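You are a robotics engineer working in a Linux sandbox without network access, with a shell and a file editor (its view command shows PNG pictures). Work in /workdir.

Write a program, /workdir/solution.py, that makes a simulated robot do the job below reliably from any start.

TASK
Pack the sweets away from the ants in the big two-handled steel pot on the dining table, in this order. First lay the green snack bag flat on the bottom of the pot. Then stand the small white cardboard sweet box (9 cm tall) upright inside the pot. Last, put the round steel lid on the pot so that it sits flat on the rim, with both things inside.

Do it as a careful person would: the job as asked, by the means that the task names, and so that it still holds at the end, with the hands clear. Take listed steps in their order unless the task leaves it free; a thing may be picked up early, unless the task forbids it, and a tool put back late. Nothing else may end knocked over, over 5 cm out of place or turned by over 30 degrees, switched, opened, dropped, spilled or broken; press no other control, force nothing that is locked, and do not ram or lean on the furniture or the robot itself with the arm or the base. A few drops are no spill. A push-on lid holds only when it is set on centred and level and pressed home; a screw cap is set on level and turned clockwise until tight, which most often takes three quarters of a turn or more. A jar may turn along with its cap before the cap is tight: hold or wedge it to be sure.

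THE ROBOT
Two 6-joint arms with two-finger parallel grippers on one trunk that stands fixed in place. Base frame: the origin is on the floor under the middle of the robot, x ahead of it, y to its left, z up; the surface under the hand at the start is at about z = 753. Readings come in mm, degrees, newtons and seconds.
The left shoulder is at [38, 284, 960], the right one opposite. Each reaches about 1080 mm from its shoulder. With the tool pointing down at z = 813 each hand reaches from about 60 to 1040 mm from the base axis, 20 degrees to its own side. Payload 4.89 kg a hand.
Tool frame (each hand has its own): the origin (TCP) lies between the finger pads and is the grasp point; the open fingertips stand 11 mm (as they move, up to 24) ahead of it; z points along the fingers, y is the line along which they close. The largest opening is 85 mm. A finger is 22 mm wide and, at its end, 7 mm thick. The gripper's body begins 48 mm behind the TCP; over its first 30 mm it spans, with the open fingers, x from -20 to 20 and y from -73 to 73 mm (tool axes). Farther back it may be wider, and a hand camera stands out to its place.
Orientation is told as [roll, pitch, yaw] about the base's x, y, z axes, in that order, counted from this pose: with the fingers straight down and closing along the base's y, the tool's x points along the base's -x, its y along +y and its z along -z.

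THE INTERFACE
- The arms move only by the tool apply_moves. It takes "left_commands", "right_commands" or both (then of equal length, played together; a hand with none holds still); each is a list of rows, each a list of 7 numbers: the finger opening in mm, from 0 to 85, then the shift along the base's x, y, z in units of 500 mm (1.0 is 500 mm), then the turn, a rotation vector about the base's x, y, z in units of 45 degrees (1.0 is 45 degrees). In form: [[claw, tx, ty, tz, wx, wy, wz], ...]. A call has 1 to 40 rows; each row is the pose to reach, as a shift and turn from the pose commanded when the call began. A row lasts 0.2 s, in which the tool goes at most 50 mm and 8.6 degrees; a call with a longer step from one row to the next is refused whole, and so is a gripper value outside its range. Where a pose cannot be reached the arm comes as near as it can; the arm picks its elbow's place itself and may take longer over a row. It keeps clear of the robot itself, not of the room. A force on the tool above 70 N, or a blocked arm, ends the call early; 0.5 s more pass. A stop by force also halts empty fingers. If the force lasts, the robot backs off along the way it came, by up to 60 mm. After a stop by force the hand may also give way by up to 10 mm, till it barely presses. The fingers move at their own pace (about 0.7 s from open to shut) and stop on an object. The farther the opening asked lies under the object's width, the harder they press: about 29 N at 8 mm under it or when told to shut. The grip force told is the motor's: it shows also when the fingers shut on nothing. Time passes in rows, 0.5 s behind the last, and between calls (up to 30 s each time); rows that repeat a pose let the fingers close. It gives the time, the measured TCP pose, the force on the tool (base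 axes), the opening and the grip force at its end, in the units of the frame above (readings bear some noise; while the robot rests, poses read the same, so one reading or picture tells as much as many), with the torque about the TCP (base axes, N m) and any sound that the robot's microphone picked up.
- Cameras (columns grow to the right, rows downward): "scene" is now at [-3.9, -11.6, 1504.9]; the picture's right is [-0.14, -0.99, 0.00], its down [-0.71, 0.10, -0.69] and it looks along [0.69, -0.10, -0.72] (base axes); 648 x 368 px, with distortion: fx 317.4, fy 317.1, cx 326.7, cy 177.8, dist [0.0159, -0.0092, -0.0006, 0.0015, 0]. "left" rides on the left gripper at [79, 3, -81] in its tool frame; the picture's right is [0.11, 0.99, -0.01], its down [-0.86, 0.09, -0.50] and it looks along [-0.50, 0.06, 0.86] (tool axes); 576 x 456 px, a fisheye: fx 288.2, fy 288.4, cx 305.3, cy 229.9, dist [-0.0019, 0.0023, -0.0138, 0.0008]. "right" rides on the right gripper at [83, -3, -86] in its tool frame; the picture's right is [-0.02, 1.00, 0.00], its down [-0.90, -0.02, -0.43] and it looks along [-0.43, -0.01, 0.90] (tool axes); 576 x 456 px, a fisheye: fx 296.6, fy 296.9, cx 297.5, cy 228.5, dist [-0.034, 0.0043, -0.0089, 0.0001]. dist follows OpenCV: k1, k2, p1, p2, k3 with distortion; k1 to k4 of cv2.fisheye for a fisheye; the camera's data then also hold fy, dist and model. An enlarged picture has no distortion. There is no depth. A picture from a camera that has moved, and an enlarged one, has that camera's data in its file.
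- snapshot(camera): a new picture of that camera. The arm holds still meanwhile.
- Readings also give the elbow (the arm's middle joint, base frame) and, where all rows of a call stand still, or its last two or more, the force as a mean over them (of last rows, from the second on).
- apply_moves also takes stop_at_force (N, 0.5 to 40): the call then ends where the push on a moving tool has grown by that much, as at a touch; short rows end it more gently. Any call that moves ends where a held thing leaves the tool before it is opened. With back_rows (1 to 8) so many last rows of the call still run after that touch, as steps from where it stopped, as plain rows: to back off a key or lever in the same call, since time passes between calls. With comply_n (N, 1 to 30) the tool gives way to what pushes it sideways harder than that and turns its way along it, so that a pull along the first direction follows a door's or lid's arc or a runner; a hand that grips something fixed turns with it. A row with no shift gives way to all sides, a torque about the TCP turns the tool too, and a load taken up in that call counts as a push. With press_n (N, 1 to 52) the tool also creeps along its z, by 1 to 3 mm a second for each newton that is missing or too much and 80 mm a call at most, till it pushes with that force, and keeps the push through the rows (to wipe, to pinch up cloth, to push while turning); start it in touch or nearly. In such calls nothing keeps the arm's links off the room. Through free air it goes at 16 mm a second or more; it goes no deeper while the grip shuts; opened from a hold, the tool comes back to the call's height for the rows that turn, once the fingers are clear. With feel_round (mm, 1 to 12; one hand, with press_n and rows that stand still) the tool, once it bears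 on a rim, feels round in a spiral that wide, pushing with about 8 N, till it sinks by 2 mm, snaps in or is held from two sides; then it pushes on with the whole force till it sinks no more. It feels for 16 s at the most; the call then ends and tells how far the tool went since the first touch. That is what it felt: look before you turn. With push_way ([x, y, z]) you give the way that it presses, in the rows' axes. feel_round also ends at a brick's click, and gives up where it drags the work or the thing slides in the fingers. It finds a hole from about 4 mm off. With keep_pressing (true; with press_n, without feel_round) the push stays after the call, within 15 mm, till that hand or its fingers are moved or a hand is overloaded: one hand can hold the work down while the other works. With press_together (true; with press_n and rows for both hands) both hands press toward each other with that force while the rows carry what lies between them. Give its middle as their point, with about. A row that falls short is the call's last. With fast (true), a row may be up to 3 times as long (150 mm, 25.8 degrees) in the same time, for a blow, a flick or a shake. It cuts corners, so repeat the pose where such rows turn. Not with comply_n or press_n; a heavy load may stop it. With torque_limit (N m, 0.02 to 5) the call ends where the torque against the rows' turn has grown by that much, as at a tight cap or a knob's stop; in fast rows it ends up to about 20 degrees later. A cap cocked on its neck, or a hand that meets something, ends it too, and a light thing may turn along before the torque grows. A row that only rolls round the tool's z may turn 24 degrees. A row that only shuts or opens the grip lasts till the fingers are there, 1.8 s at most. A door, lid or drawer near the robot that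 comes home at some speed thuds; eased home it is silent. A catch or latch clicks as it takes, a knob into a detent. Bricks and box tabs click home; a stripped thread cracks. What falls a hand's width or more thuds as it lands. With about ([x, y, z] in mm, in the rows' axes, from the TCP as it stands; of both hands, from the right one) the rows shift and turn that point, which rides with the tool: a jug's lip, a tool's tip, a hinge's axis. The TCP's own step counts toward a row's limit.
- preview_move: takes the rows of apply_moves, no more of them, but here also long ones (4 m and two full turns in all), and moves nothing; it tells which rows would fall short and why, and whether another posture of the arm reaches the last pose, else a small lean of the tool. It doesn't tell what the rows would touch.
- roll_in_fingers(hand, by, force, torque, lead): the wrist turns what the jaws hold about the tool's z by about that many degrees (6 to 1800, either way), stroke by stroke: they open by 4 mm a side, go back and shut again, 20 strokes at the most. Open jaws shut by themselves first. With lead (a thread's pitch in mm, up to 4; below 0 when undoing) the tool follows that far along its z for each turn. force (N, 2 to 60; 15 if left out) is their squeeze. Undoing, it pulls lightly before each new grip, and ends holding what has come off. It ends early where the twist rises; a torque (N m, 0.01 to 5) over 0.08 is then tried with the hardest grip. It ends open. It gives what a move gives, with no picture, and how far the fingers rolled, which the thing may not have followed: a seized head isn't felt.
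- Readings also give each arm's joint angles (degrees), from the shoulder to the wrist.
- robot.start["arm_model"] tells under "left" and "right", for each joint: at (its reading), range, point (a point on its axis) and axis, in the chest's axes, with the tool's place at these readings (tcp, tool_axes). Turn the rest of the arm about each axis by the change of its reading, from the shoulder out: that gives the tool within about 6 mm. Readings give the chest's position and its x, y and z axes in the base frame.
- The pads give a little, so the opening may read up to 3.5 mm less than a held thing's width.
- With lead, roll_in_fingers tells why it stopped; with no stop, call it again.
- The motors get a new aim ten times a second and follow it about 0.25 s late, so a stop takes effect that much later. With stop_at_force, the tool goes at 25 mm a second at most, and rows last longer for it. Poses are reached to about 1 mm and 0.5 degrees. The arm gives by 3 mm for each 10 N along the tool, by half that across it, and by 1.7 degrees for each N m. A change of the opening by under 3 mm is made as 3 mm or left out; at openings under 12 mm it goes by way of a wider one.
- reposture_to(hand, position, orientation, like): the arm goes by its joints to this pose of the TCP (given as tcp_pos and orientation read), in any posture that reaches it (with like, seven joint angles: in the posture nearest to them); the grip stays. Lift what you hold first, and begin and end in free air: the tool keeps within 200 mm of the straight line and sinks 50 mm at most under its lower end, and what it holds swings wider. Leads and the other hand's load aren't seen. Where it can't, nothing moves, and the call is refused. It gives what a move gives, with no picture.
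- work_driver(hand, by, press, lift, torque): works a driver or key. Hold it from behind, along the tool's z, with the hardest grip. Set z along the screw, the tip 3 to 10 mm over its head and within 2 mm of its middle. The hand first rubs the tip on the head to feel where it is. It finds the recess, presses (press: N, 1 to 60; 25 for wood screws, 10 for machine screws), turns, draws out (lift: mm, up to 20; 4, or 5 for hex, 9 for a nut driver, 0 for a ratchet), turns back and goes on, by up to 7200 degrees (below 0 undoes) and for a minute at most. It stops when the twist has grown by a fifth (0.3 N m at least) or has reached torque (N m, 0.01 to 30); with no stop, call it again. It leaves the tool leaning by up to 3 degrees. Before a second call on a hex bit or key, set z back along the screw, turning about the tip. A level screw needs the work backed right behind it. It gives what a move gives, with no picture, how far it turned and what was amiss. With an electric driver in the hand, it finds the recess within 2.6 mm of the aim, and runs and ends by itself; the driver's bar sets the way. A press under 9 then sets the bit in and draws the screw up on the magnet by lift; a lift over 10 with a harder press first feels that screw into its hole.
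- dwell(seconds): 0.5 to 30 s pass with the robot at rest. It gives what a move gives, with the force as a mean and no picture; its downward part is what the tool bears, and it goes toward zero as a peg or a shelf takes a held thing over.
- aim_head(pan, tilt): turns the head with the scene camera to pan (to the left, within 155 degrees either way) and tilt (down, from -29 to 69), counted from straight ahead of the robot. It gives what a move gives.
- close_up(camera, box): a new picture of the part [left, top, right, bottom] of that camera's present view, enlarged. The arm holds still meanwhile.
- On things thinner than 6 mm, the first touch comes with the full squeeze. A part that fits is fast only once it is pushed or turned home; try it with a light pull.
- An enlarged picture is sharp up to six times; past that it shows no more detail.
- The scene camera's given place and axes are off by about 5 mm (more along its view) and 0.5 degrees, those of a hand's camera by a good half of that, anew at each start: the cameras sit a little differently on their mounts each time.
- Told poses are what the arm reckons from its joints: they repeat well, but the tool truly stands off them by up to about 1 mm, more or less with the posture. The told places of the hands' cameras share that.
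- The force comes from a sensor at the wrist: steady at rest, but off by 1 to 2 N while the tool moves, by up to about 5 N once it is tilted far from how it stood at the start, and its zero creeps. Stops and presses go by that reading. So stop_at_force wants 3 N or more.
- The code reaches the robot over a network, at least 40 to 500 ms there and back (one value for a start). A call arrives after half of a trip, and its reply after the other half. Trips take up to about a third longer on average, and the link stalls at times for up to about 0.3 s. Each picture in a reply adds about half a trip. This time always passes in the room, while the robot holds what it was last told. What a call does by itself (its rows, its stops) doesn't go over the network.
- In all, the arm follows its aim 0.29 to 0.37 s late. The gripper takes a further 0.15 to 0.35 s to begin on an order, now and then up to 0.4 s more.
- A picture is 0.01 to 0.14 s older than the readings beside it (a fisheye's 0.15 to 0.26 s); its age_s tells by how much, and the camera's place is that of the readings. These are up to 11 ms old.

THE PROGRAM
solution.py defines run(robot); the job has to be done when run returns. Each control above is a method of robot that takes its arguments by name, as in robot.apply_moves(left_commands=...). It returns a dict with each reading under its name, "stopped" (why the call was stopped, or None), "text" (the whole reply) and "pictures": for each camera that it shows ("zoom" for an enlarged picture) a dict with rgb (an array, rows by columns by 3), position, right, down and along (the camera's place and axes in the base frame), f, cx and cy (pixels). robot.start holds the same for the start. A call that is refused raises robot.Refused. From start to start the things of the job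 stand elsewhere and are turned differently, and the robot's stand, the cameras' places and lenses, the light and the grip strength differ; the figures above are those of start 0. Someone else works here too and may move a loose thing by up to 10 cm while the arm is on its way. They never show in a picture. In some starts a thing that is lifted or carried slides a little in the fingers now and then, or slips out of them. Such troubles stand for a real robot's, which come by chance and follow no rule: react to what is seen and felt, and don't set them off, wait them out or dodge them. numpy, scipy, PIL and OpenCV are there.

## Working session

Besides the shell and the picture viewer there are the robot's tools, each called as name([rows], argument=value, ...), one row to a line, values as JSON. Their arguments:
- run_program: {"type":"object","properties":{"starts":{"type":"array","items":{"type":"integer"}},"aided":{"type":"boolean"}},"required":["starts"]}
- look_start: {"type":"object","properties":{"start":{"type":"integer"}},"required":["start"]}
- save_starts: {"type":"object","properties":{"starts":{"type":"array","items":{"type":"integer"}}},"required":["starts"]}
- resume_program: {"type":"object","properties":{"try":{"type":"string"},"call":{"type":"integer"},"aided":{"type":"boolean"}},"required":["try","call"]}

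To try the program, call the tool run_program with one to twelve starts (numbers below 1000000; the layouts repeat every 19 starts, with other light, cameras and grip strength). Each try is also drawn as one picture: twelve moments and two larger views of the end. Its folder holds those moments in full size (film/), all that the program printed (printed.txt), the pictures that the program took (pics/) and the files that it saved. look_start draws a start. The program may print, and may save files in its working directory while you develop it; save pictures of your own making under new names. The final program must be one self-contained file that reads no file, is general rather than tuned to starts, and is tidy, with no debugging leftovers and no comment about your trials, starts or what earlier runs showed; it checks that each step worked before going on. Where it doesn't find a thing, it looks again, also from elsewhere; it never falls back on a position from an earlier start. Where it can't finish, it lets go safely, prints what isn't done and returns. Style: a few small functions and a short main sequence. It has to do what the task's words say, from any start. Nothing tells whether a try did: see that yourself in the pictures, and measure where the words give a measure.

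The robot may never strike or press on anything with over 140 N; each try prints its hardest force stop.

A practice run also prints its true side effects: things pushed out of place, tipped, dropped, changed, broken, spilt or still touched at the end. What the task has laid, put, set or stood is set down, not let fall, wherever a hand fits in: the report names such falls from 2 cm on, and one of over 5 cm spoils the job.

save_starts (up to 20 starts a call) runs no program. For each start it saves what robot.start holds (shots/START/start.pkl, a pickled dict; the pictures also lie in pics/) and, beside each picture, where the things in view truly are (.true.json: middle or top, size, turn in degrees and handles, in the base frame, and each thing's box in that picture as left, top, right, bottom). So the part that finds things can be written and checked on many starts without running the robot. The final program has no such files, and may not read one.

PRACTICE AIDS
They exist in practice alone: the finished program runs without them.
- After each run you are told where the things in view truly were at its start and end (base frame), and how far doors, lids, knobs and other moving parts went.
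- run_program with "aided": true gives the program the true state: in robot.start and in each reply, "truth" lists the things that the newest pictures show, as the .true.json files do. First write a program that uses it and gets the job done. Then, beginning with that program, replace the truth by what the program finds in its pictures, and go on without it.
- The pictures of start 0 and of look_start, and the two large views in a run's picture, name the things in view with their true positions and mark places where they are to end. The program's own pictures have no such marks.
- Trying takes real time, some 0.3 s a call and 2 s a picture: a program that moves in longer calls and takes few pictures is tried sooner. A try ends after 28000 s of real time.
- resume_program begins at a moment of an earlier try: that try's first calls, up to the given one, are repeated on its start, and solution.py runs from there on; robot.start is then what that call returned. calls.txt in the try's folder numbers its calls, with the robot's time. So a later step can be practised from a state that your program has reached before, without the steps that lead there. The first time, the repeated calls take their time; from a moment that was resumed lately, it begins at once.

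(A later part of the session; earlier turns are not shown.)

```bash
cd /workdir && ls . src dev runs | head -150 && cat src/1_geom.py src/2_vision.py
```

```text
.:
dev
pics
runs
shots
solution.py
src
start0

dev:
a1.py
cal_009_start0.pkl
cal_009_start17.pkl
cal_009_start5.pkl
cal_009_start6.pkl
cal_010_start0.pkl
cal_010_start1.pkl
cal_010_start10.pkl
cal_010_start11.pkl
cal_010_start2.pkl
cal_010_start3.pkl
cal_010_start4.pkl
cal_010_start5.pkl
cal_010_start6.pkl
cal_010_start7.pkl
cal_010_start8.pkl
cal_010_start9.pkl
data.py
e1.py
e2.py
e3.py
e4.py
e5.py
grid.py
keys.py
lib.py
m0.png
m1.png
m2.png
m3.png
mont.py
o.sh
pick.py
summ.py
t2.py
t_cal.py
v.png
v2.png

runs:
002_start0
003_start0
004_start0
004_start1
004_start2
004_start3
004_start4
004_start5
005_start0
005_start1
005_start2
006_start0
007_start0
008_start0
009_start0
009_start17
009_start5
009_start6
010_start0
010_start1
010_start10
010_start11
010_start2
010_start3
010_start4
010_start5
010_start6
010_start7
010_start8
010_start9

src:
1_geom.py
2_vision.py
3_things.py
"""Pack the snack bag and the sweet box into the stock pot, then put the lid on.

Lengths are in mm and angles in degrees, in the base frame. A pose is [x, y, z, roll, pitch, yaw].
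"""
import itertools

import cv2
import numpy as np
from scipy.optimize import least_squares
from scipy.spatial.transform import Rotation

UP = np.array([0.0, 0.0, 1.0])
TOOL_DOWN = np.diag([-1.0, 1.0, -1.0])

# Nominal sizes: the fits start from them and measure what matters.
TABLE_HEIGHT = 753.0
POT_RADIUS, POT_HEIGHT, POT_WALL, POT_FLOOR = 117.5, 150.0, 5.5, 5.0
LID_RADIUS, KNOB_RADIUS, KNOB_MIDDLE, KNOB_TOP = 119.0, 16.0, 37.0, 43.0
BAG_LENGTH, BAG_WIDTH, SEAL_HEIGHT = 136.0, 109.0, 16.5
BOX_SIZE = np.array([48.0, 29.0, 87.0])


class Trouble(Exception):
    """A step did not work out."""


# ---------------------------------------------------------------- geometry

def way(degrees):
    """Level unit vector(s) at the given bearing(s)."""
    a = np.radians(degrees)
    return np.stack([np.cos(a), np.sin(a), np.zeros_like(a)], -1)


def bearing(vector):
    return np.degrees(np.arctan2(vector[..., 1], vector[..., 0]))


def flat_length(vector):
    return np.hypot(vector[..., 0], vector[..., 1])


def unit(vector):
    return vector / (np.linalg.norm(vector, axis=-1, keepdims=True) + 1e-9)


def wrap(degrees):
    return (degrees + 180) % 360 - 180


def turn_of(angles):
    return Rotation.from_euler('xyz', angles, degrees=True)


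def turn_about(vector):
    return Rotation.from_rotvec(vector, degrees=True)


def angles_of(turn):
    return turn.as_euler('xyz', degrees=True)


def tool_axes(angles):
    return turn_of(angles).as_matrix() @ TOOL_DOWN


def pose_with(point, tool_point, angles):
    """The pose(s) that put a point of the tool frame at a point of the base frame."""
    angles = np.asarray(angles, float)
    return np.concatenate([point - tool_axes(angles) @ np.asarray(tool_point, float), angles], -1)


def placed(pose, tool_points):
    """Points of the tool frame in the base frame, for one pose or many."""
    return pose[..., None, :3] + np.asarray(tool_points, float) @ tool_axes(pose[..., 3:]).swapaxes(-1, -2)


def shifted(pose, by):
    return pose + np.r_[by, 0, 0, 0]


def chain(corners, step):
    """Points along a polyline."""
    corners = np.asarray(corners, float)
    return np.vstack([np.linspace(a, b, int(np.linalg.norm(b - a) / step) + 2) for a, b in zip(corners, corners[1:])])


def tip(width):
    """How far the fingertips stand ahead of the TCP at this opening."""
    return np.sqrt(57.5 ** 2 - (width / 2 - 5.5) ** 2) - 33.1


def hand_outline(width):
    """Points on the outside of fingers, body, plug and camera, in the tool frame."""
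    end, half = tip(width), width / 2
    knuckle = np.interp(width, [0, 30, 85], [60, 65, 69])
    finger = chain([(11, half + 7, end), (11, half + 13, end - 8), (14, half + 14, end - 38), (14, half + 31, end - 48),
                    (14, knuckle, -66 - width / 4), (28, 28, -107), (28, 28, -180)], 9)
    plug = chain([(-52, 15, -125), (-52, 15, -87), (-25, 15, -87)], 15)
    camera = chain([(40, 18, -112), (70, 18, -90), (95, 18, -81), (106, 18, -108)], 12)
    side = np.vstack([finger, finger * [-1, 1, 1], plug, camera])
    return np.vstack([side, side * [1, -1, 1]])


# ---------------------------------------------------------------- pictures

class View:
    """A picture with its camera. `error` is that camera's mounting error (shift, turn), as far as known."""

    def __init__(self, picture, error):
        self.camera, self.error = picture, error
        self.position = np.asarray(picture['position'], float)
        self.frame = np.array([picture['right'], picture['down'], picture['along']])
        rgb = cv2.GaussianBlur(np.asarray(picture['rgb'], np.float32) / 255, (0, 0), 0.8)
        self.lab = cv2.cvtColor(rgb, cv2.COLOR_RGB2Lab) * np.float32([0.7, 1, 1])
        high, low = rgb.max(-1) + 0.02, rgb.min(-1) + 0.02
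        green = np.clip(8 * (rgb[..., 1] - rgb[..., ::2].max(-1)) / high - 0.6, 0, 1)
        grey = np.clip(6 * low / high - 4, 0, 1)
        self.tints = np.dstack([green, grey * np.clip(3 * high - 0.9, 0, 1), grey, np.clip(2 - 5 * high, 0, 1)])
        self.free = np.zeros(high.shape, np.float32)
        self.free[3:-3, 3:-3] = 1
        if picture.get('model') == 'fisheye':
            rows, columns = np.indices(high.shape)
            self.free[np.hypot(columns - picture['cx'], rows - picture['cy']) > picture['f']] = 0

    def hide_hand(self, pose, width):
        """Leave out the part of the picture that the camera's own hand covers."""
        end, half = tip(width), width / 2
        pad = [(15, half - 4, end + 4), (15, half + 17, end + 4), (17, half - 4, end - 45), (17, half + 18, end - 45)]
        links = [(23, half - 4, end - 35), (23, half + 36, end - 40), (23, 72, -80), (23, 4, -80)]
        palm = [(22, 0, -48), (22, 45, -48), (40, 0, -85), (40, 45, -85)]
        for part, side in itertools.product((pad, links, palm), (1, -1)):
            corners = np.vstack([np.multiply(part, [x, side, 1]) for x in (1, -1)])
            cv2.fillConvexPoly(self.free, cv2.convexHull(self.project(placed(pose, corners)).astype(np.int32)), 0)

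    def project(self, points, error=None):
        error = self.error if error is None else error
        q = ((points - self.position) @ self.frame.T - error[:3]) @ turn_about(error[3:]).as_matrix()
        x, y, z = q[..., 0], q[..., 1], q[..., 2]
        c, k = self.camera, self.camera.get('dist')
        if c.get('model') == 'fisheye':
            r = np.hypot(x, y) + 1e-9
            angle = np.arctan2(r, z)
            scale = angle * np.polyval([*k[::-1], 1], np.minimum(angle, 1.2) ** 2) / r
            x, y = x * scale, y * scale
        else:
            x, y = (np.clip(v / np.maximum(z, 1), -1.8, 1.8) for v in (x, y))
            if k is not None:
                r2 = x * x + y * y
                scale = np.polyval([k[4], k[1], k[0], 1], np.minimum(r2, 2.2))
                x, y = (x * scale + 2 * k[2] * x * y + k[3] * (r2 + 2 * x * x),
                        y * scale + 2 * k[3] * x * y + k[2] * (r2 + 2 * y * y))
        return np.stack([c['f'] * x + c['cx'], c.get('fy', c['f']) * y + c['cy']], -1)

    def plan(self, grid):
        """What the picture shows on a level grid: edges (length = strength, angle doubled), tints, visibility."""
        pixels = self.project(grid)
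        lab = sample(self.lab, pixels)
        seen = cv2.erode(sample(self.free, pixels), np.ones((3, 3)))
        gx, gy = cv2.Sobel(lab, -1, 0, 1) / 4, cv2.Sobel(lab, -1, 1, 0) / 4
        xx, yy, xy = (gx * gx).sum(-1), (gy * gy).sum(-1), (gx * gy).sum(-1)
        edges = np.dstack([xx - yy, 2 * xy]) / (xx + yy + 12)[..., None]
        return np.dstack([edges, sample(self.tints, pixels)]) * seen[..., None], seen


GREEN, WHITE, GREY, DARK = np.eye(4)


def sample(image, pixels):
    return cv2.remap(image, pixels.astype(np.float32), None, cv2.INTER_LINEAR)


def level_grid(middle, span, cell):
    steps = np.arange(-int(span / cell), int(span / cell) + 1) * cell
    return middle + np.stack(np.meshgrid(steps, steps, [0], indexing='ij'), -1)[:, :, 0]


def overlay(views, grid):
    """The mean plan of several views: only what lies at the grid's height falls together in it."""
    plans, seen = zip(*(view.plan(grid) for view in views))
    return sum(plans) / np.maximum(sum(seen), 0.75 * len(views))[..., None]


def match(views, middle, span, shape, yaws=(0,), cell=2.5, extent=125, count=1):
    """The best places of a level shape near `middle`, as (score, point, yaw).

    shape(x, y) gives the signed distance from its outline and a list of (zone, wanted tints).
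    """
    plan = overlay(views, level_grid(middle, span + extent, cell))
    local = level_grid(0, extent, cell)
    scores = []
    for yaw in yaws:
        distance, zones = shape(local @ way(yaw), local @ way(yaw + 90))
        normal = 2 * np.arctan2(*np.gradient(distance)[::-1])
        line = np.exp(-(distance / cell) ** 2)
        tints = sum(zone[..., None] / zone.sum() * tint for zone, tint in zones)
        kernel = np.dstack([np.cos(normal) * line / line.sum(), np.sin(normal) * line / line.sum(), tints])
        scores.append(sum(cv2.matchTemplate(plan[..., i].astype(np.float32), kernel[..., i].astype(np.float32), cv2.TM_CCORR)
                          for i in range(6) if kernel[..., i].any()))
    best, which, found = np.max(scores, 0), np.argmax(scores, 0), []
    for _ in range(count):
        i, j = np.unravel_index(best.argmax(), best.shape)
        found.append((best[i, j], middle + cell * np.array([i - len(best) // 2, j - len(best) // 2, 0]), yaws[which[i, j]]))
        cv2.circle(best, (int(j), int(i)), int(40 / cell), -9, -1)
    return found


def find_edges(view, points, tangents, reach, light):
    """The strongest edge within `reach` across each point of an outline: pixel, normal per mm, strength, seen."""
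    pixels = view.project(points)
    normals = unit(view.project(points + tangents) - pixels)[:, ::-1] * [1, -1]
    scale = view.camera['f'] / np.linalg.norm(points - view.position, axis=1, keepdims=True)
    steps = np.linspace(-1, 1, 41)
    line = pixels[:, None] + (np.maximum(reach * scale, 1.5) * steps)[..., None] * normals[:, None]
    change = sample(view.lab, line + normals[:, None]) - sample(view.lab, line - normals[:, None])
    contrast = np.linalg.norm(change * [light, 1, 1], axis=-1)
    peaks = (contrast[:, 1:-1] >= contrast[:, :-2]) & (contrast[:, 1:-1] > contrast[:, 2:])
    best = (peaks * contrast[:, 1:-1] * (1 - 0.5 * steps[1:-1] ** 2)).argmax(1) + 1
    rows, seen = np.arange(len(points)), sample(view.free, line).min(1) > 0.9
    strength = np.clip((contrast[rows, best] - 1.5) / 4, 0, 1) * peaks.any(1) * seen
    return line[rows, best], normals / np.maximum(scale, 0.7), strength, seen


def fit(views, outline, guess, spread, reaches=(6, 3, 2), light=1.0, calibrate=False):
    """Fit outline(values, eye) -> (points, tangents) to the edges in the views; a zero tangent hides its point.

    Returns the values and the share of the visible outline that lies on edges. `light` weighs brightness against
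    colour. With `calibrate`, the mounting error of the views' camera is fitted too.
    """
    n = len(guess)
    prior = np.r_[guess, np.zeros(6 * calibrate)]
    spread = np.r_[spread, [3, 3, 3, 0.4, 0.4, 0.4] * calibrate]
    values = prior.copy()

    def misses(x):
        return np.concatenate([((view.project(outline(x[:n], view.position)[0], x[n:] if calibrate else None) - pixels)
                                * normals).sum(1) for view, (pixels, normals, _, _) in zip(views, edges)])

    def residuals(x):
        miss = misses(x)
        return np.r_[strength * miss / np.sqrt(1 + (2 * miss / reach) ** 2), (x - prior) / spread]

    for reach in reaches:
        edges = [find_edges(view, *outline(values[:n], view.position), reach, light) for view in views]
        shown = np.concatenate([outline(values[:n], view.position)[1].any(1) & edge[3] for view, edge in zip(views, edges)])
        strength = np.concatenate([edge[2] for edge in edges]) * shown
        values = least_squares(residuals, values, x_scale=spread, max_nfev=12).x
        if calibrate:
            views[0].error[:] = values[n:]
    return values[:n], (strength * (abs(misses(values)) < 1.5)).sum() / max(shown.sum(), 0.2 * len(shown))


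def standing_edges(views, middle, span):
    """Points on the upper edges of whatever stands near `middle` (a point on the table)."""
    points = [np.empty((0, 3))]
    for height in np.arange(40, 230, 4):
        grid = level_grid(middle + height * UP, span, 2.5)
        agreed = flat_length(overlay(views, grid)) > 0.72
        _, labels, stats, _ = cv2.connectedComponentsWithStats(agreed.astype(np.uint8))
        points.append(grid[agreed & (stats[labels, cv2.CC_STAT_AREA] >= 8)][::2])
    return np.vstack(points)
```

```bash
cd /workdir && cat src/3_things.py && cat dev/data.py
```

```text
# ---------------------------------------------------------------- the things

def circle(middle, radius, count=90):
    around = np.arange(count) * 360 / count
    return middle + radius * way(around), way(around + 90)


def pot_shape(x, y):
    r = np.hypot(x, y)
    return r - POT_RADIUS + 1, [(r < POT_RADIUS - 8, 0.3 * (GREY + GREEN))]


def pot_outline(pot, eye=None):
    """pot: the middle of the rim and its radius."""
    return circle(pot[:3], pot[3])


def lid_shape(x, y):
    r = np.hypot(x, y)
    return r - LID_RADIUS, [(r < LID_RADIUS - 8, 0.3 * GREY)]


def lid_outline(lid, eye):
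    """lid: the middle of its underside, its radius and its slope along x and y."""
    edge, along = circle(np.zeros(3), lid[3])
    edge[:, 2] = 3 * (edge @ (eye - lid[:3]) < lid[3] ** 2)
    knob, around = circle(KNOB_TOP * UP, KNOB_RADIUS, 16)
    return lid[:3] + turn_about([lid[5], -lid[4], 0]).apply(np.vstack([edge, knob])), np.vstack([along, around])


def bag_shape(x, y):
    distance = np.maximum(abs(x) - BAG_LENGTH / 2, abs(y) - 49 - x * x / 800)
    inside = distance < -2
    return distance, [(inside & (x > -32) & (x < 56), GREEN), (inside & (x < -38), 0.4 * (WHITE - GREEN)),
                      ((distance > 3) & (distance < 15), -0.6 * GREEN)]


def bag_outline(bag, eye=None):
    """bag: its middle at the height of the seals, its yaw and its scale."""
    t = np.linspace(-50, 50, 21)
    seal, side = np.c_[0 * t + BAG_LENGTH / 2, t, 0 * t], np.c_[t, 48.5 + t * t / 1000, 0 * t - 2]
    turn = turn_about(bag[3] * UP)
    return (bag[:3] + bag[4] * turn.apply(np.vstack([seal, -seal, side, side * [1, -1, 1]])),
            turn.apply(np.repeat([[0, 1, 0], [1, 0, 0]], 2 * len(t), 0)))


def see_pot(views, near, span):
    score, middle, _ = match(views, near, span, pot_shape)[0]
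    pot, support = fit(views, pot_outline, np.r_[middle, POT_RADIUS], [20, 20, 0.3, 1], light=0.2)
    return pot, score, support


def see_lid(views, near, span):
    score, middle, _ = match(views, near, span, lid_shape)[0]
    lid, support = fit(views, lid_outline, np.r_[middle, LID_RADIUS, 0, 0], [20, 20, 0.3, 1, 0.05, 0.05])
    return lid, score, support


def see_bag(views, near, span):
    score, middle, yaw = match(views, near, span, bag_shape, range(0, 360, 6), cell=4)[0]
    bag, support = fit(views, bag_outline, np.r_[middle, yaw, 1], [20, 20, 0.3, 10, 0.01])
    return bag, score, support


BOX_RESTS = [(0, 0, 0), (90, 0, 0), (0, 90, 0)]


def box_turn(box):
    return turn_of([box[7], box[8], box[3]])


def box_height(box):
    return abs(box_turn(box).as_matrix()[2]) @ box[4:7]


def box_outline(box, eye):
    """box: its middle, its yaw, its three sizes, and the roll and pitch that tell on which face it rests."""
    turn, half = box_turn(box), box[4:7] / 2
    eye = turn.inv().apply(eye - box[:3])
    points, tangents = [], []
    for axis, a, b in itertools.product(range(3), (1, -1), (1, -1)):
        edge, along = np.roll([0, a, b], axis), np.eye(3)[axis]
        points.append((edge + np.linspace(-0.8, 0.8, (7, 5, 9)[axis])[:, None] * along) * half)
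        tangents.append(np.tile(along * (edge * eye > half).any(), (len(points[-1]), 1)))
    return box[:3] + turn.apply(np.vstack(points)), turn.apply(np.vstack(tangents))


def see_box(views, near, span):
    found = []
    for roll, pitch, _ in BOX_RESTS:
        a, b, height = abs(turn_of([roll, pitch, 0]).apply(BOX_SIZE))

        def shape(x, y):
            distance = np.maximum(abs(x) - a / 2, abs(y) - b / 2)
            return distance, [(distance < -2, 0.5 * WHITE + 0.2 * GREY), ((distance > 4) & (distance < 14), -0.5 * WHITE)]

        for score, top, yaw in match(views, near + height * UP, span, shape, range(0, 180, 10), extent=65, count=2):
            guess = np.r_[top - height / 2 * UP, yaw, BOX_SIZE, roll, pitch]
            box, support = fit(views, box_outline, guess, [10, 10, 1, 15, 1, 0.7, 2, 0.01, 0.01], (5, 3, 2))
            found.append((score + support, box, score, support))
    return sorted(found, key=lambda f: -f[0])
import json,glob,sys,time,os,pickle
import numpy as np,cv2
np.set_printoptions(precision=1,suppress=True,linewidth=220,legacy='1.25')
for f in sorted(glob.glob('/workdir/src/[123]*.py')): exec(open(f).read())
class Run:
    def __init__(s,d):
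        s.d=d; s.L=json.load(open(d+'/log.json')); s.err={c:np.zeros(6) for c in('left','right','scene')}
        if os.path.exists('dev/cal_'+d[5:]+'.pkl'): s.err=pickle.load(open('dev/cal_'+d[5:]+'.pkl','rb'))
        s.table=s.L[0]['truth']['stock pot']['foot_top_z'][0]
    def views(s,tag,cam=None):
        V=[]
        for i,e in enumerate(s.L):
            if e['tag']==tag and (cam is None or e['cam']==cam or (cam=='hand' and e['cam']!='scene')):
                v=View(dict(e['pic'],rgb=cv2.imread(f'{s.d}/v{i:02d}.png')[...,::-1]),s.err[e['cam']])
                if e['pose']: v.hide_hand(np.array(e['pose']),e['width'])
                v.T=T=e['truth']; v.e=e
                v.lid=np.r_[T['pot lid']['centre'][:2],T['pot lid']['foot_top_z'][0]]; v.pot=np.r_[T['stock pot']['centre'][:2],T['stock pot']['foot_top_z'][1]]
                C=np.array(T['coconut candy bag']['corners']); v.bag=np.r_[C.mean(0),bearing(max(C[1]-C[0]+C[2]-C[3],C[3]-C[0]+C[2]-C[1],key=np.linalg.norm))]
                v.box=np.r_[T['sweet box']['centre'],T['sweet box']['yaw'],T['sweet box']['size'][2]]
                V.append(v)
        return V
RUNS=sorted(glob.glob('runs/009*')+glob.glob('runs/010*'))
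def draw(v,P,col=(255,0,255),im=None):
    if im is None: im=(v.camera['rgb']*(0.6+0.4*v.free[...,None])).astype('u1').copy()
    for u in v.project(P): cv2.circle(im,(int(u[0]*8),int(u[1]*8)),8,col,-1,cv2.LINE_AA,3)
    return im
def sheet(ims,cols,w,out='dev/v.png'):
    ims=[cv2.resize(i,(w,int(w*.79)),interpolation=cv2.INTER_AREA) for i in ims]
    while len(ims)%cols: ims.append(ims[0]*0)
    cv2.imwrite(out,np.vstack([np.hstack(ims[i:i+cols]) for i in range(0,len(ims),cols)])[...,::-1])
```

```bash
cd /workdir && cat dev/a1.py
```

```text
import itertools, json
import numpy as np, cv2
from scipy.spatial.transform import Rotation as Rot

UP = np.array([0.0, 0.0, 1.0])
DOWN = np.diag([-1.0, 1.0, -1.0])
MAX_STRETCH = 800

def way(deg):
    a = np.radians(deg)
    return np.stack([np.cos(a), np.sin(a), np.zeros_like(a)], -1)
def bearing(v): return np.degrees(np.arctan2(v[..., 1], v[..., 0]))
def wrap(a): return (a + 180) % 360 - 180
def axes(angles): return Rot.from_euler('xyz', angles, degrees=True).as_matrix() @ DOWN
def pose_of(point, local, angles):
    angles = np.asarray(angles, float)
    return np.concatenate([point - axes(angles) @ np.asarray(local, float), angles], -1)
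def shifted(pose, d): return pose + np.r_[d, 0, 0, 0]
def tip(width): return np.sqrt(57.5 ** 2 - (width / 2 - 5.5) ** 2) - 33.1
def chain(corners, step):
    c = np.asarray(corners, float)
    return np.vstack([np.linspace(a, b, int(np.linalg.norm(b - a) / step) + 2) for a, b in zip(c, c[1:])])
def hand_outline(width):
    t, h = tip(width), width / 2
    knuckle = np.interp(width, [0, 30, 85], [60, 65, 69])
    finger = chain([(11, h + 7, t), (11, h + 13, t - 8), (14, h + 14, t - 38), (14, h + 31, t - 48),
                    (14, knuckle, -66 - width / 4), (28, 28, -107), (28, 28, -180)], 9)
    fittings = np.vstack([chain([(-52, 15, -125), (-52, 15, -87), (-25, 15, -87)], 15),
                          chain([(40, 16, -112), (70, 16, -92), (95, 16, -83), (106, 16, -108)], 12)])
    half = np.vstack([finger, finger * [-1, 1, 1], fittings])
    return np.vstack([half, half * [1, -1, 1]])
def placed(poses, points):
    poses = np.atleast_2d(poses)
    return poses[:, None, :3] + points @ axes(poses[:, 3:]).transpose(0, 2, 1)

LOG=[]; T={}
KEYS= {0: [577.6, 199.6, 1147.3], 1: [541.7, 306.3, 1078.0], 2: [603.5, 280.3, 1066.9], 3: [654.9, 419.8, 1112.6], 4: [534.4, 327.8, 1051.3], 5: [541.8, 144.4, 1161.5], 6: [674.3, 324.0, 1074.4], 7: [530.7, 181.6, 1160.2], 8: [536.1, 160.3, 1145.6], 9: [500.4, 251.5, 1169.8], 10: [532.5, 283.6, 1095.9], 11: [550.7, 104.8, 1128.8], 12: [580.5, 283.6, 1052.3], 13: [528.7, 184.7, 1119.2], 14: [594.5, 341.8, 1089.6], 15: [510.6, 230.8, 1148.0], 16: [601.6, 391.3, 1060.2], 17: [550.0, 110.8, 1113.2], 18: [546.3, 343.4, 1142.6]}
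def which(robot): return min(KEYS,key=lambda k:np.linalg.norm(np.array(KEYS[k])-robot.start['left_tcp_pos']))

def note(r):
    for t in r.get('truth') or []:
        if 'centre' in t: T[t['name']]=t
    return r

class Arm:
    def __init__(self, robot, name):
        self.robot, self.name, self.side = robot, name, 1 if name == 'left' else -1
        self.base = np.add(robot.start['chest position'], robot.start['arm_model'][name]['point'][0])
        self.reply, self.width = robot.start, 85
        self.pose = self.measured()
        self.eye = (robot.start['pictures'][name]['position'] - self.pose[:3]) @ axes(self.pose[3:])
    def read(self, key): return self.reply[f'{self.name}_{key}']
    def measured(self): return np.r_[self.read('tcp_pos'), self.read('orientation')]
    def posture(self, pose):
        frame = axes(pose[..., 3:])
        wrist = pose[..., :3] - 242 * frame[..., 2] - self.base
        heading = bearing(wrist) + self.side * np.degrees(np.arcsin(134 / np.maximum(135, np.linalg.norm(wrist[..., :2], axis=-1))))
        across = way(heading + 90)
        link = np.cross(frame[..., 2], across)
        link /= np.linalg.norm(link, axis=-1, keepdims=True)
        stretch = np.linalg.norm(wrist - 100 * link + 134 * self.side * across, axis=-1)
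        twist = np.degrees(np.arctan2(-(link * frame[..., 1]).sum(-1), -(link * frame[..., 0]).sum(-1)))
        return heading, stretch, twist
    def reaches(self, pose):
        _, stretch, twist = self.posture(pose)
        return (stretch < MAX_STRETCH) & (stretch > 230) & (abs(twist) < 155)
    def leaned(self, pose, pivot=(0, 0, 0)):
        point = pose[:3] + axes(pose[3:]) @ pivot
        axis = way(bearing(point - self.base) - 90)
        for lean in range(0, 60, 2):
            turn = Rot.from_rotvec(lean * axis, degrees=True) * Rot.from_euler('xyz', pose[3:], degrees=True)
            new = pose_of(point, pivot, turn.as_euler('xyz', degrees=True))
            if self.posture(new)[1] < MAX_STRETCH - 5:
                break
        return new
    def unwound(self, pose):
        heading, _, twist = self.posture(pose)
        turn = Rot.from_euler('xyz', pose[3:], degrees=True)
        yaw = 2 * np.degrees(np.arctan2(*turn.as_quat()[2:]))
        swing = (turn * Rot.from_euler('z', -yaw, degrees=True)).as_rotvec(degrees=True)
        return np.r_[pose[:3], swing[:2], heading + twist + wrap(yaw - heading - twist)]
    def play(self, poses, widths, **options):
        for i in range(0, len(poses), 40):
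            back = axes(self.pose[3:]).T
            rows = [np.r_[w, (p - self.pose)[:3] / 500, Rot.from_matrix(axes(p[3:]) @ back).as_rotvec(degrees=True) / 45].tolist()
                    for p, w in zip(poses[i:i + 40], widths[i:i + 40])]
            self.reply = self.robot.apply_moves(**{f'{self.name}_commands': rows}, **options)
            self.pose, self.width = poses[i:i + 40][-1], rows[-1][0]
            aim, self.pose = self.pose, self.measured()
            extra=[l[:260] for l in self.reply['text'].split('\n') if not l.startswith(('left_','right_','t:','chest','head','left joints','right joints')) and 'as much as was asked' not in l]
            if extra: print('TEXT',self.reply['t'],extra)
            if self.reply['stopped']:
                print('STOP',self.reply['t'],self.measured(),self.read('ft_force'))
                return False
            if np.linalg.norm((self.pose-aim)[:3])>3: print('OFF',self.reply['t'],aim,self.measured())
        return True
    def move(self, *goals, width=None, step=40, **options):
        poses = [self.unwound(self.pose)]
        for goal in map(self.unwound, goals):
            change = goal - poses[-1]
            count = max(np.linalg.norm(change[:3]) / step, (np.hypot(*change[3:5]) + abs(change[5])) / 8)
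            poses += list(np.linspace(poses[-1], goal, int(count) + 2)[1:])
        poses = np.array(poses)
        poses[:, 3:] = (Rot.from_rotvec(poses[:, 3:] * [1, 1, 0], degrees=True) * Rot.from_rotvec(poses[:, 3:] * UP, degrees=True)).as_euler('xyz', degrees=True)
        return self.play(poses[1:], [self.width if width is None else width] * len(poses), **options)
    def grip(self, width):
        self.play([self.pose] * 3, [width] * 3)
        return self.read('width')
    def travel(self, goal, height, **options):
        over = [self.leaned(np.r_[p[:2], max(p[2], height), p[3:]]) for p in (self.pose, goal)]
        return self.move(*over, goal, **options)
    def park(self, table):
        self.travel(np.array([420, 500 * self.side, table + 420, 0, 0, 0.]), table + 270, width=85)
    def snap(self, tag):
        r=note(self.robot.snapshot(camera=self.name)); log(tag,r,self.name,self)
    def look_at(self, point, distance, table, tag, turn=0, roll=0, pitch=0):
        sight = self.eye + distance * np.array([-0.2, 0, 0.98])
        angles = (Rot.from_euler('xyz', [roll, pitch, bearing(point - self.base)], degrees=True) * Rot.from_euler('z', turn, degrees=True)).as_euler('xyz', degrees=True)
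        self.travel(self.leaned(pose_of(point, sight, angles), sight), table + 250, width=85)
        self.snap(tag)
def log(tag,r,cam,arm=None):
    p=r['pictures'][cam]; n=len(LOG)
    cv2.imwrite(f'v{n:02d}.png',p['rgb'][...,::-1])
    LOG.append(dict(tag=tag,cam=arm.name if arm else 'scene',pic={k:(v.tolist() if hasattr(v,'tolist') else v) for k,v in p.items() if k!='rgb'},truth=dict(T),pose=arm.measured().tolist() if arm else None,width=arm.read('width') if arm else None))
    json.dump(LOG,open('log.json','w'))
def scene(robot,tag,box=(170,80,490,262)):
    log(tag,note(robot.close_up(camera='scene',box=list(box))),'zoom')

def show(n): t=T[n]; return n,t['centre'],t['yaw'],t['tilt']
def t_bag():
    t=T['coconut candy bag']; C=np.array(t['corners']); e=max(C[1]-C[0]+C[2]-C[3],C[3]-C[0]+C[2]-C[1],key=np.linalg.norm); return np.r_[C.mean(0)[:2],t['centre'][2]-14],bearing(e)
def t_box():
    t=T['sweet box']; return np.r_[t['centre'][:2],t['foot_top_z'][0]],t['yaw'],np.array(t['size'])
def t_pot(): t=T['stock pot']; return np.r_[t['centre'][:2],t['foot_top_z'][1]]
def t_lid(): t=T['pot lid']; return np.r_[t['centre'][:2],t['foot_top_z'][0]]
def t_obst(skip):
    P=[]
    for n,t in T.items():
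        if n in skip or 'size' not in t: continue
        r=17 if n=='pot lid' else t['size'][1]/2
        P.append(np.r_[t['centre'][:2],t['foot_top_z'][1]]+r*way(np.arange(0,360,400/r)))
        if n=='stock pot':
            for h in t['handles']: P.append(np.add(h,[0,0,5])+.05*(np.array(h)-t['centre'])*[1,1,0]+np.arange(-35,36,7)[:,None]*way(t['yaw']+90))
    return np.vstack(P)
def room(pose, width, obstacles):
    d = placed(pose, hand_outline(width))[0][:, None] - obstacles
    return np.maximum(np.hypot(d[..., 0], d[..., 1]), d[..., 2]).min()
def room_in_pot(points, pot):
    d = points - pot
    inside = 111 - np.hypot(d[..., 0], d[..., 1])
    return np.where(d[..., 2] < 0, inside, np.hypot(np.maximum(inside, 0), d[..., 2])).min(-1)

def pinch_pose(point, azimuth, flip, lean, width):
    return pose_of(point, [0, flip * width / 2, tip(width)], [-flip * lean, 0, azimuth - 90 * flip])
def laying_path(pot, floor, azimuth, flip):
    steps = [(5, 290, 38), (5, 145, 38), (-50, 138, 38), (-50, 119, 36), (-25, 106, 33), (-3, 88, 24), (13, 69, 14), (29, 42, 2)]
    return [pinch_pose(np.r_[pot[:2], floor + z] + r * way(azimuth), azimuth, flip, lean, 0) for r, z, lean in steps]

def do_bag(robot, arms, table):
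    pot=t_pot(); bag,yaw=t_bag(); ob=t_obst([])
    plans=[]
    for arm,end,flip in itertools.product(arms,(0,180),(1,-1)):
        grasp=pinch_pose(bag+78*way(yaw+end)+7*UP,yaw+end,flip,45,32)
        if not arm.reaches(grasp): continue
        free=room(grasp,32,ob)
        az=bearing(arm.base-pot)
        path=np.array(laying_path(pot,table+5,az,flip))
        st=arm.posture(path)[1].max()
        plans.append((min(free,40)-max(0,st-760)*.3-abs(arm.posture(grasp)[2])*.02-1000*(not arm.reaches(path).all()),arm.side,end,flip,az,free,st,room_in_pot(placed(path,hand_outline(0)),pot).round()))
    best=max(plans); print('bag plan',best[1:4])
    _,side,end,flip,az=best[:5]; arm=arms[side<0]
    arm.look_at(bag,260,table,'bag',turn=wrap(yaw+end-90*flip-bearing(bag-arm.base)))
    a=yaw+end
    for i in range(3):
        bag,yaw=t_bag(); a=a+wrap(2*(yaw-a))/2; u=way(a); edge=np.r_[bag[:2],table]+68*u
        arm.move(pinch_pose(edge+10*u+90*UP,a,flip,45,32),width=32)
        arm.move(pinch_pose(edge+10*u+30*UP,a,flip,45,32),step=20)
        arm.move(pinch_pose(edge+10*u+11*UP,a,flip,45,32),step=5,stop_at_force=5)
        arm.move(pinch_pose(edge+10*u-3*UP,a,flip,45,32),step=1,stop_at_force=4)
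        touch=placed(arm.measured(),np.array([[0,flip*16,tip(32)]]))[0,0,2]; print('touch',touch-table)
        edge[2]=touch+2
        arm.move(pinch_pose(edge+10*u,a,flip,45,32))
        arm.snap('bag_near')
        if np.linalg.norm(t_bag()[0]-bag)<4: break
        print('BAG MOVED',bag,t_bag())
    arm.move(pinch_pose(edge-VAR[0]*u,a,flip,45,32),step=4)
    ws=[26,20,14,8,0,0,0,0]
    arm.play([pinch_pose(edge-VAR[0]*u+VAR[1]*UP*(1-w/32),a,flip,45,w) for w in ws],ws)
    print('pinch',arm.read('width'))
    arm.move(shifted(arm.pose,110*UP-30*u),step=12); arm.snap('bag_held'); print('held',arm.read('width'))
    path=laying_path(pot,table+5,az,flip)
    arm.travel(path[0],path[0][2],step=30); arm.snap('bag_over'); scene(robot,'bag_over')
    def rel():
        C=np.array(T['coconut candy bag']['corners'])-np.r_[t_pot()[:2],table+5]; print(' rel',(C@np.array([way(az),way(az+90),UP]).T).round().astype(int).tolist(),T['coconut candy bag']['centre'][2]-table-5,T['coconut candy bag']['top_z']-table-5,arm.read('width'))
    rel()
    if np.linalg.norm(t_pot()-pot)>3: print('POT MOVED',pot,t_pot()); pot=t_pot(); path=laying_path(pot,table+5,az,flip); arm.move(path[0])
    arm.move(path[1],step=15)
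    arm.move(*path[2:4],step=5,stop_at_force=8); arm.snap('bag_low'); rel()
    P=lambda r,z,l,w:pinch_pose(np.r_[pot[:2],table+5+z]+r*way(az),az,flip,l,w)
    if VAR[2]:
        arm.move(*path[4:-1],step=5,stop_at_force=8)
        arm.play([P(13,69,14,w) for w in (0,5,10,14,14)],[14]*5); arm.snap('bag_low'); rel()
        arm.move(P(27,52,8,14),P(38,40,2,14),step=4,stop_at_force=8); arm.snap('bag_low'); rel()
        arm.grip(32)
    else:
        arm.move(*path[4:],step=5,stop_at_force=8); arm.snap('bag_low'); rel()
        arm.grip(32)
    arm.move(shifted(arm.pose,110*UP-10*way(az)),step=15)
    arm.look_at(pot-100*UP,330,table,'pot_bag'); rel()
    arm.look_at(pot-100*UP,330,table,'pot_bag',turn=80)
    arm.park(table)

def box_spots(arm, pot, floor, bag, bag_yaw, size, across, pitch):
    az, radius, skew = (g.ravel() for g in np.meshgrid(np.arange(0, 360, 8.), np.arange(56, 90, 3.), [-15, 0, 15, 165, 180, 195]))
    foot = np.r_[pot[:2], floor] + radius[:, None] * way(az)
    width, depth = size[across], size[1 - across]
    poses = pose_of(foot + (size[2] - 9) * UP, [0, 0, tip(width) - 9], np.c_[0 * az, 0 * az + pitch, az + skew])
    ok = arm.reaches(poses) & arm.reaches(shifted(poses, 60 * UP))
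    if not ok.any(): return -99, None
    poses, foot = poses[ok], foot[ok]
    ring = chain(np.array([(1, 1, 0), (1, -1, 0), (-1, -1, 0), (-1, 1, 0), (1, 1, 0)]) * [depth / 2, width / 2, 0], 12)
    base = placed(np.c_[foot, 0 * poses[:, :2], poses[:, 5]], ring)
    off = np.abs((base - bag) @ way(np.array([bag_yaw, bag_yaw + 90])).T) - [68, 54]
    free = np.minimum.reduce([off.max(-1).min(-1), room_in_pot(base, pot), room_in_pot(placed(poses, hand_outline(width + 10)), pot)])
    return free.max(), poses[free.argmax()]

def do_box(robot, arms, table):
    pot=t_pot(); bag,byaw=t_bag(); box,yaw,size=t_box()
    scene(robot,'box')
    a=min(arms,key=lambda a:np.linalg.norm(a.base-box))
    for ro,pi in ((0,0),(22,-5),(0,-28),(-22,-5)): a.look_at(box+80*UP,300,table,'box',roll=ro,pitch=pi)
    box,yaw,size=t_box(); ob=t_obst(['sweet box'])
    plans=[]
    for arm,across,pitch in itertools.product(arms,(0,1),(0,-8,8,-16,16,-24,24,-32,32)):
        free,spot=box_spots(arm,pot,table+5,bag,byaw,size,across,pitch)
        for flip in (0,180):
            turn=90-90*across+flip
            g=pose_of(box+(size[2]-9)*UP,[0,0,tip(size[across])-9],[0,pitch,yaw+turn])
            if spot is not None and arm.reaches(g) and arm.reaches(shifted(g,80*UP)):
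                r=room(g,size[across]+18,ob)
                plans.append((min(free,r-4,15)+.05*min(r,40)-.05*abs(pitch)-.005*abs(arm.posture(g)[2])+(arm is a),arm.side,across,pitch,turn,free,r,spot))
    best=max(plans,key=lambda p:p[0]); print('box plan',best)
    _,side,across,pitch,turn,_,_,spot=best; arm=arms[side<0]; w=size[across]
    if arm is not a: a.park(table)
    for i in range(3):
        box,yaw,size=t_box()
        g=pose_of(box+(size[2]-9)*UP,[0,0,tip(w)-9],[0,pitch,yaw+turn])
        arm.travel(shifted(g,35*UP),table+250,width=w+18); arm.snap('box_near')
        if np.linalg.norm(t_box()[0]-box)<4:
            arm.move(g,step=5,stop_at_force=5); arm.snap('box_at')
            if np.linalg.norm(t_box()[0]-box)<4: break
        print('BOX MOVED',box,t_box())
    print('grip',arm.grip(w-(5,9)[which(robot)%2]),arm.read('finger_force'),w)
    over=arm.leaned(shifted(spot,165*UP),[0,0,60])
    arm.move(shifted(g,30*UP),step=8)
    arm.travel(over,table+310,step=30); arm.snap('box_over'); scene(robot,'box_over'); print(show('sweet box'),arm.read('width'))
    if np.linalg.norm(t_pot()-pot)>3: print('POT MOVED',pot,t_pot()); spot=shifted(spot,t_pot()-pot); arm.move(arm.leaned(shifted(spot,165*UP),[0,0,60]))
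    arm.move(shifted(spot,60*UP),step=15)
    arm.move(shifted(spot,5*UP),step=5,stop_at_force=5)
    arm.move(shifted(spot,-5*UP),step=.8,stop_at_force=3); print('box down',arm.measured()-spot)
    arm.grip(w+10)
    arm.move(shifted(spot,60*UP),step=8)
    arm.look_at(t_pot()-100*UP,330,table,'pot_box'); print(show('sweet box'))
    arm.park(table)

def do_lid(robot, arms, table):
    pot=t_pot(); lid=t_lid()
    arm=min(arms,key=lambda a:np.linalg.norm(a.base-pot))
    for turn in (-70,70,0): arm.look_at(pot,280,table,'pot',turn=turn)
    scene(robot,'lid')
    for pitch in range(0,-45,-3):
        put=pose_of(pot+37*UP,[0,0,9],[0,pitch,bearing(pot-arm.base)])
        if arm.reaches(shifted(put,50*UP)): break
    print('lid plan',arm.name,pitch)
    arm.look_at(lid,300,table,'lid')
    for i in range(3):
        lid=t_lid()
        g=pose_of(lid+37*UP,[0,0,9],put[3:])
        arm.move(shifted(g,100*UP),shifted(g,35*UP),width=70); arm.snap('lid_near')
        if np.linalg.norm(t_lid()-lid)<3:
            arm.move(g,step=5,stop_at_force=6); arm.snap('lid_at')
            if np.linalg.norm(t_lid()-lid)<3: break
        print('LID MOVED',lid,t_lid())
    print('grip',arm.grip(0))
    arm.move(shifted(g,20*UP),step=6); arm.snap('lid_held')
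    arm.travel(shifted(put,45*UP),put[2]+45,step=25); arm.snap('lid_over'); scene(robot,'lid_over'); print(show('pot lid'),pot)
    if np.linalg.norm(t_pot()-pot)>3: print('POT MOVED',pot,t_pot()); put=shifted(put,t_pot()-pot); arm.move(shifted(put,45*UP))
    arm.move(shifted(put,6*UP),step=5,stop_at_force=5)
    arm.move(shifted(put,-6*UP),step=.8,stop_at_force=4); print('lid down',arm.measured()-put)
    arm.grip(70)
    arm.move(shifted(put,45*UP),step=10)
    arm.look_at(t_pot(),280,table,'pot_lid'); print(show('pot lid'),t_pot())
    arm.park(table); scene(robot,'end')

def run(robot):
    np.set_printoptions(precision=1,suppress=True,linewidth=200,legacy='1.25')
    note(robot.start)
    global VAR; k=which(robot); VAR=((7,9,11)[k%3],(3,8)[k//3%2],k//6%2); print('VAR',VAR)
    arms=[Arm(robot,'left'),Arm(robot,'right')]
    for a in arms: a.park(753)
    robot.aim_head(pan=-8,tilt=46)
    log('wide',note(robot.snapshot(camera='scene')),'scene'); scene(robot,'first')
    table=T['stock pot']['foot_top_z'][0]
    for a in arms:
        for turn,ro,pi,d in ((-85,0,0,290),(0,0,-25,330),(85,0,0,290),(0,20*a.side,12,400)): a.look_at(t_lid(),d,table,'calib',turn,ro,pi)
        a.look_at(t_pot(),280,table,'pot0')
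        a.park(table)
    do_bag(robot,arms,table)
    do_box(robot,arms,table)
    do_lid(robot,arms,table)

_run=run
def run(robot):
    import contextlib,traceback
    with open('out.txt','w') as f, contextlib.redirect_stdout(f):
        try: _run(robot)
        except Exception: print(traceback.format_exc())
```

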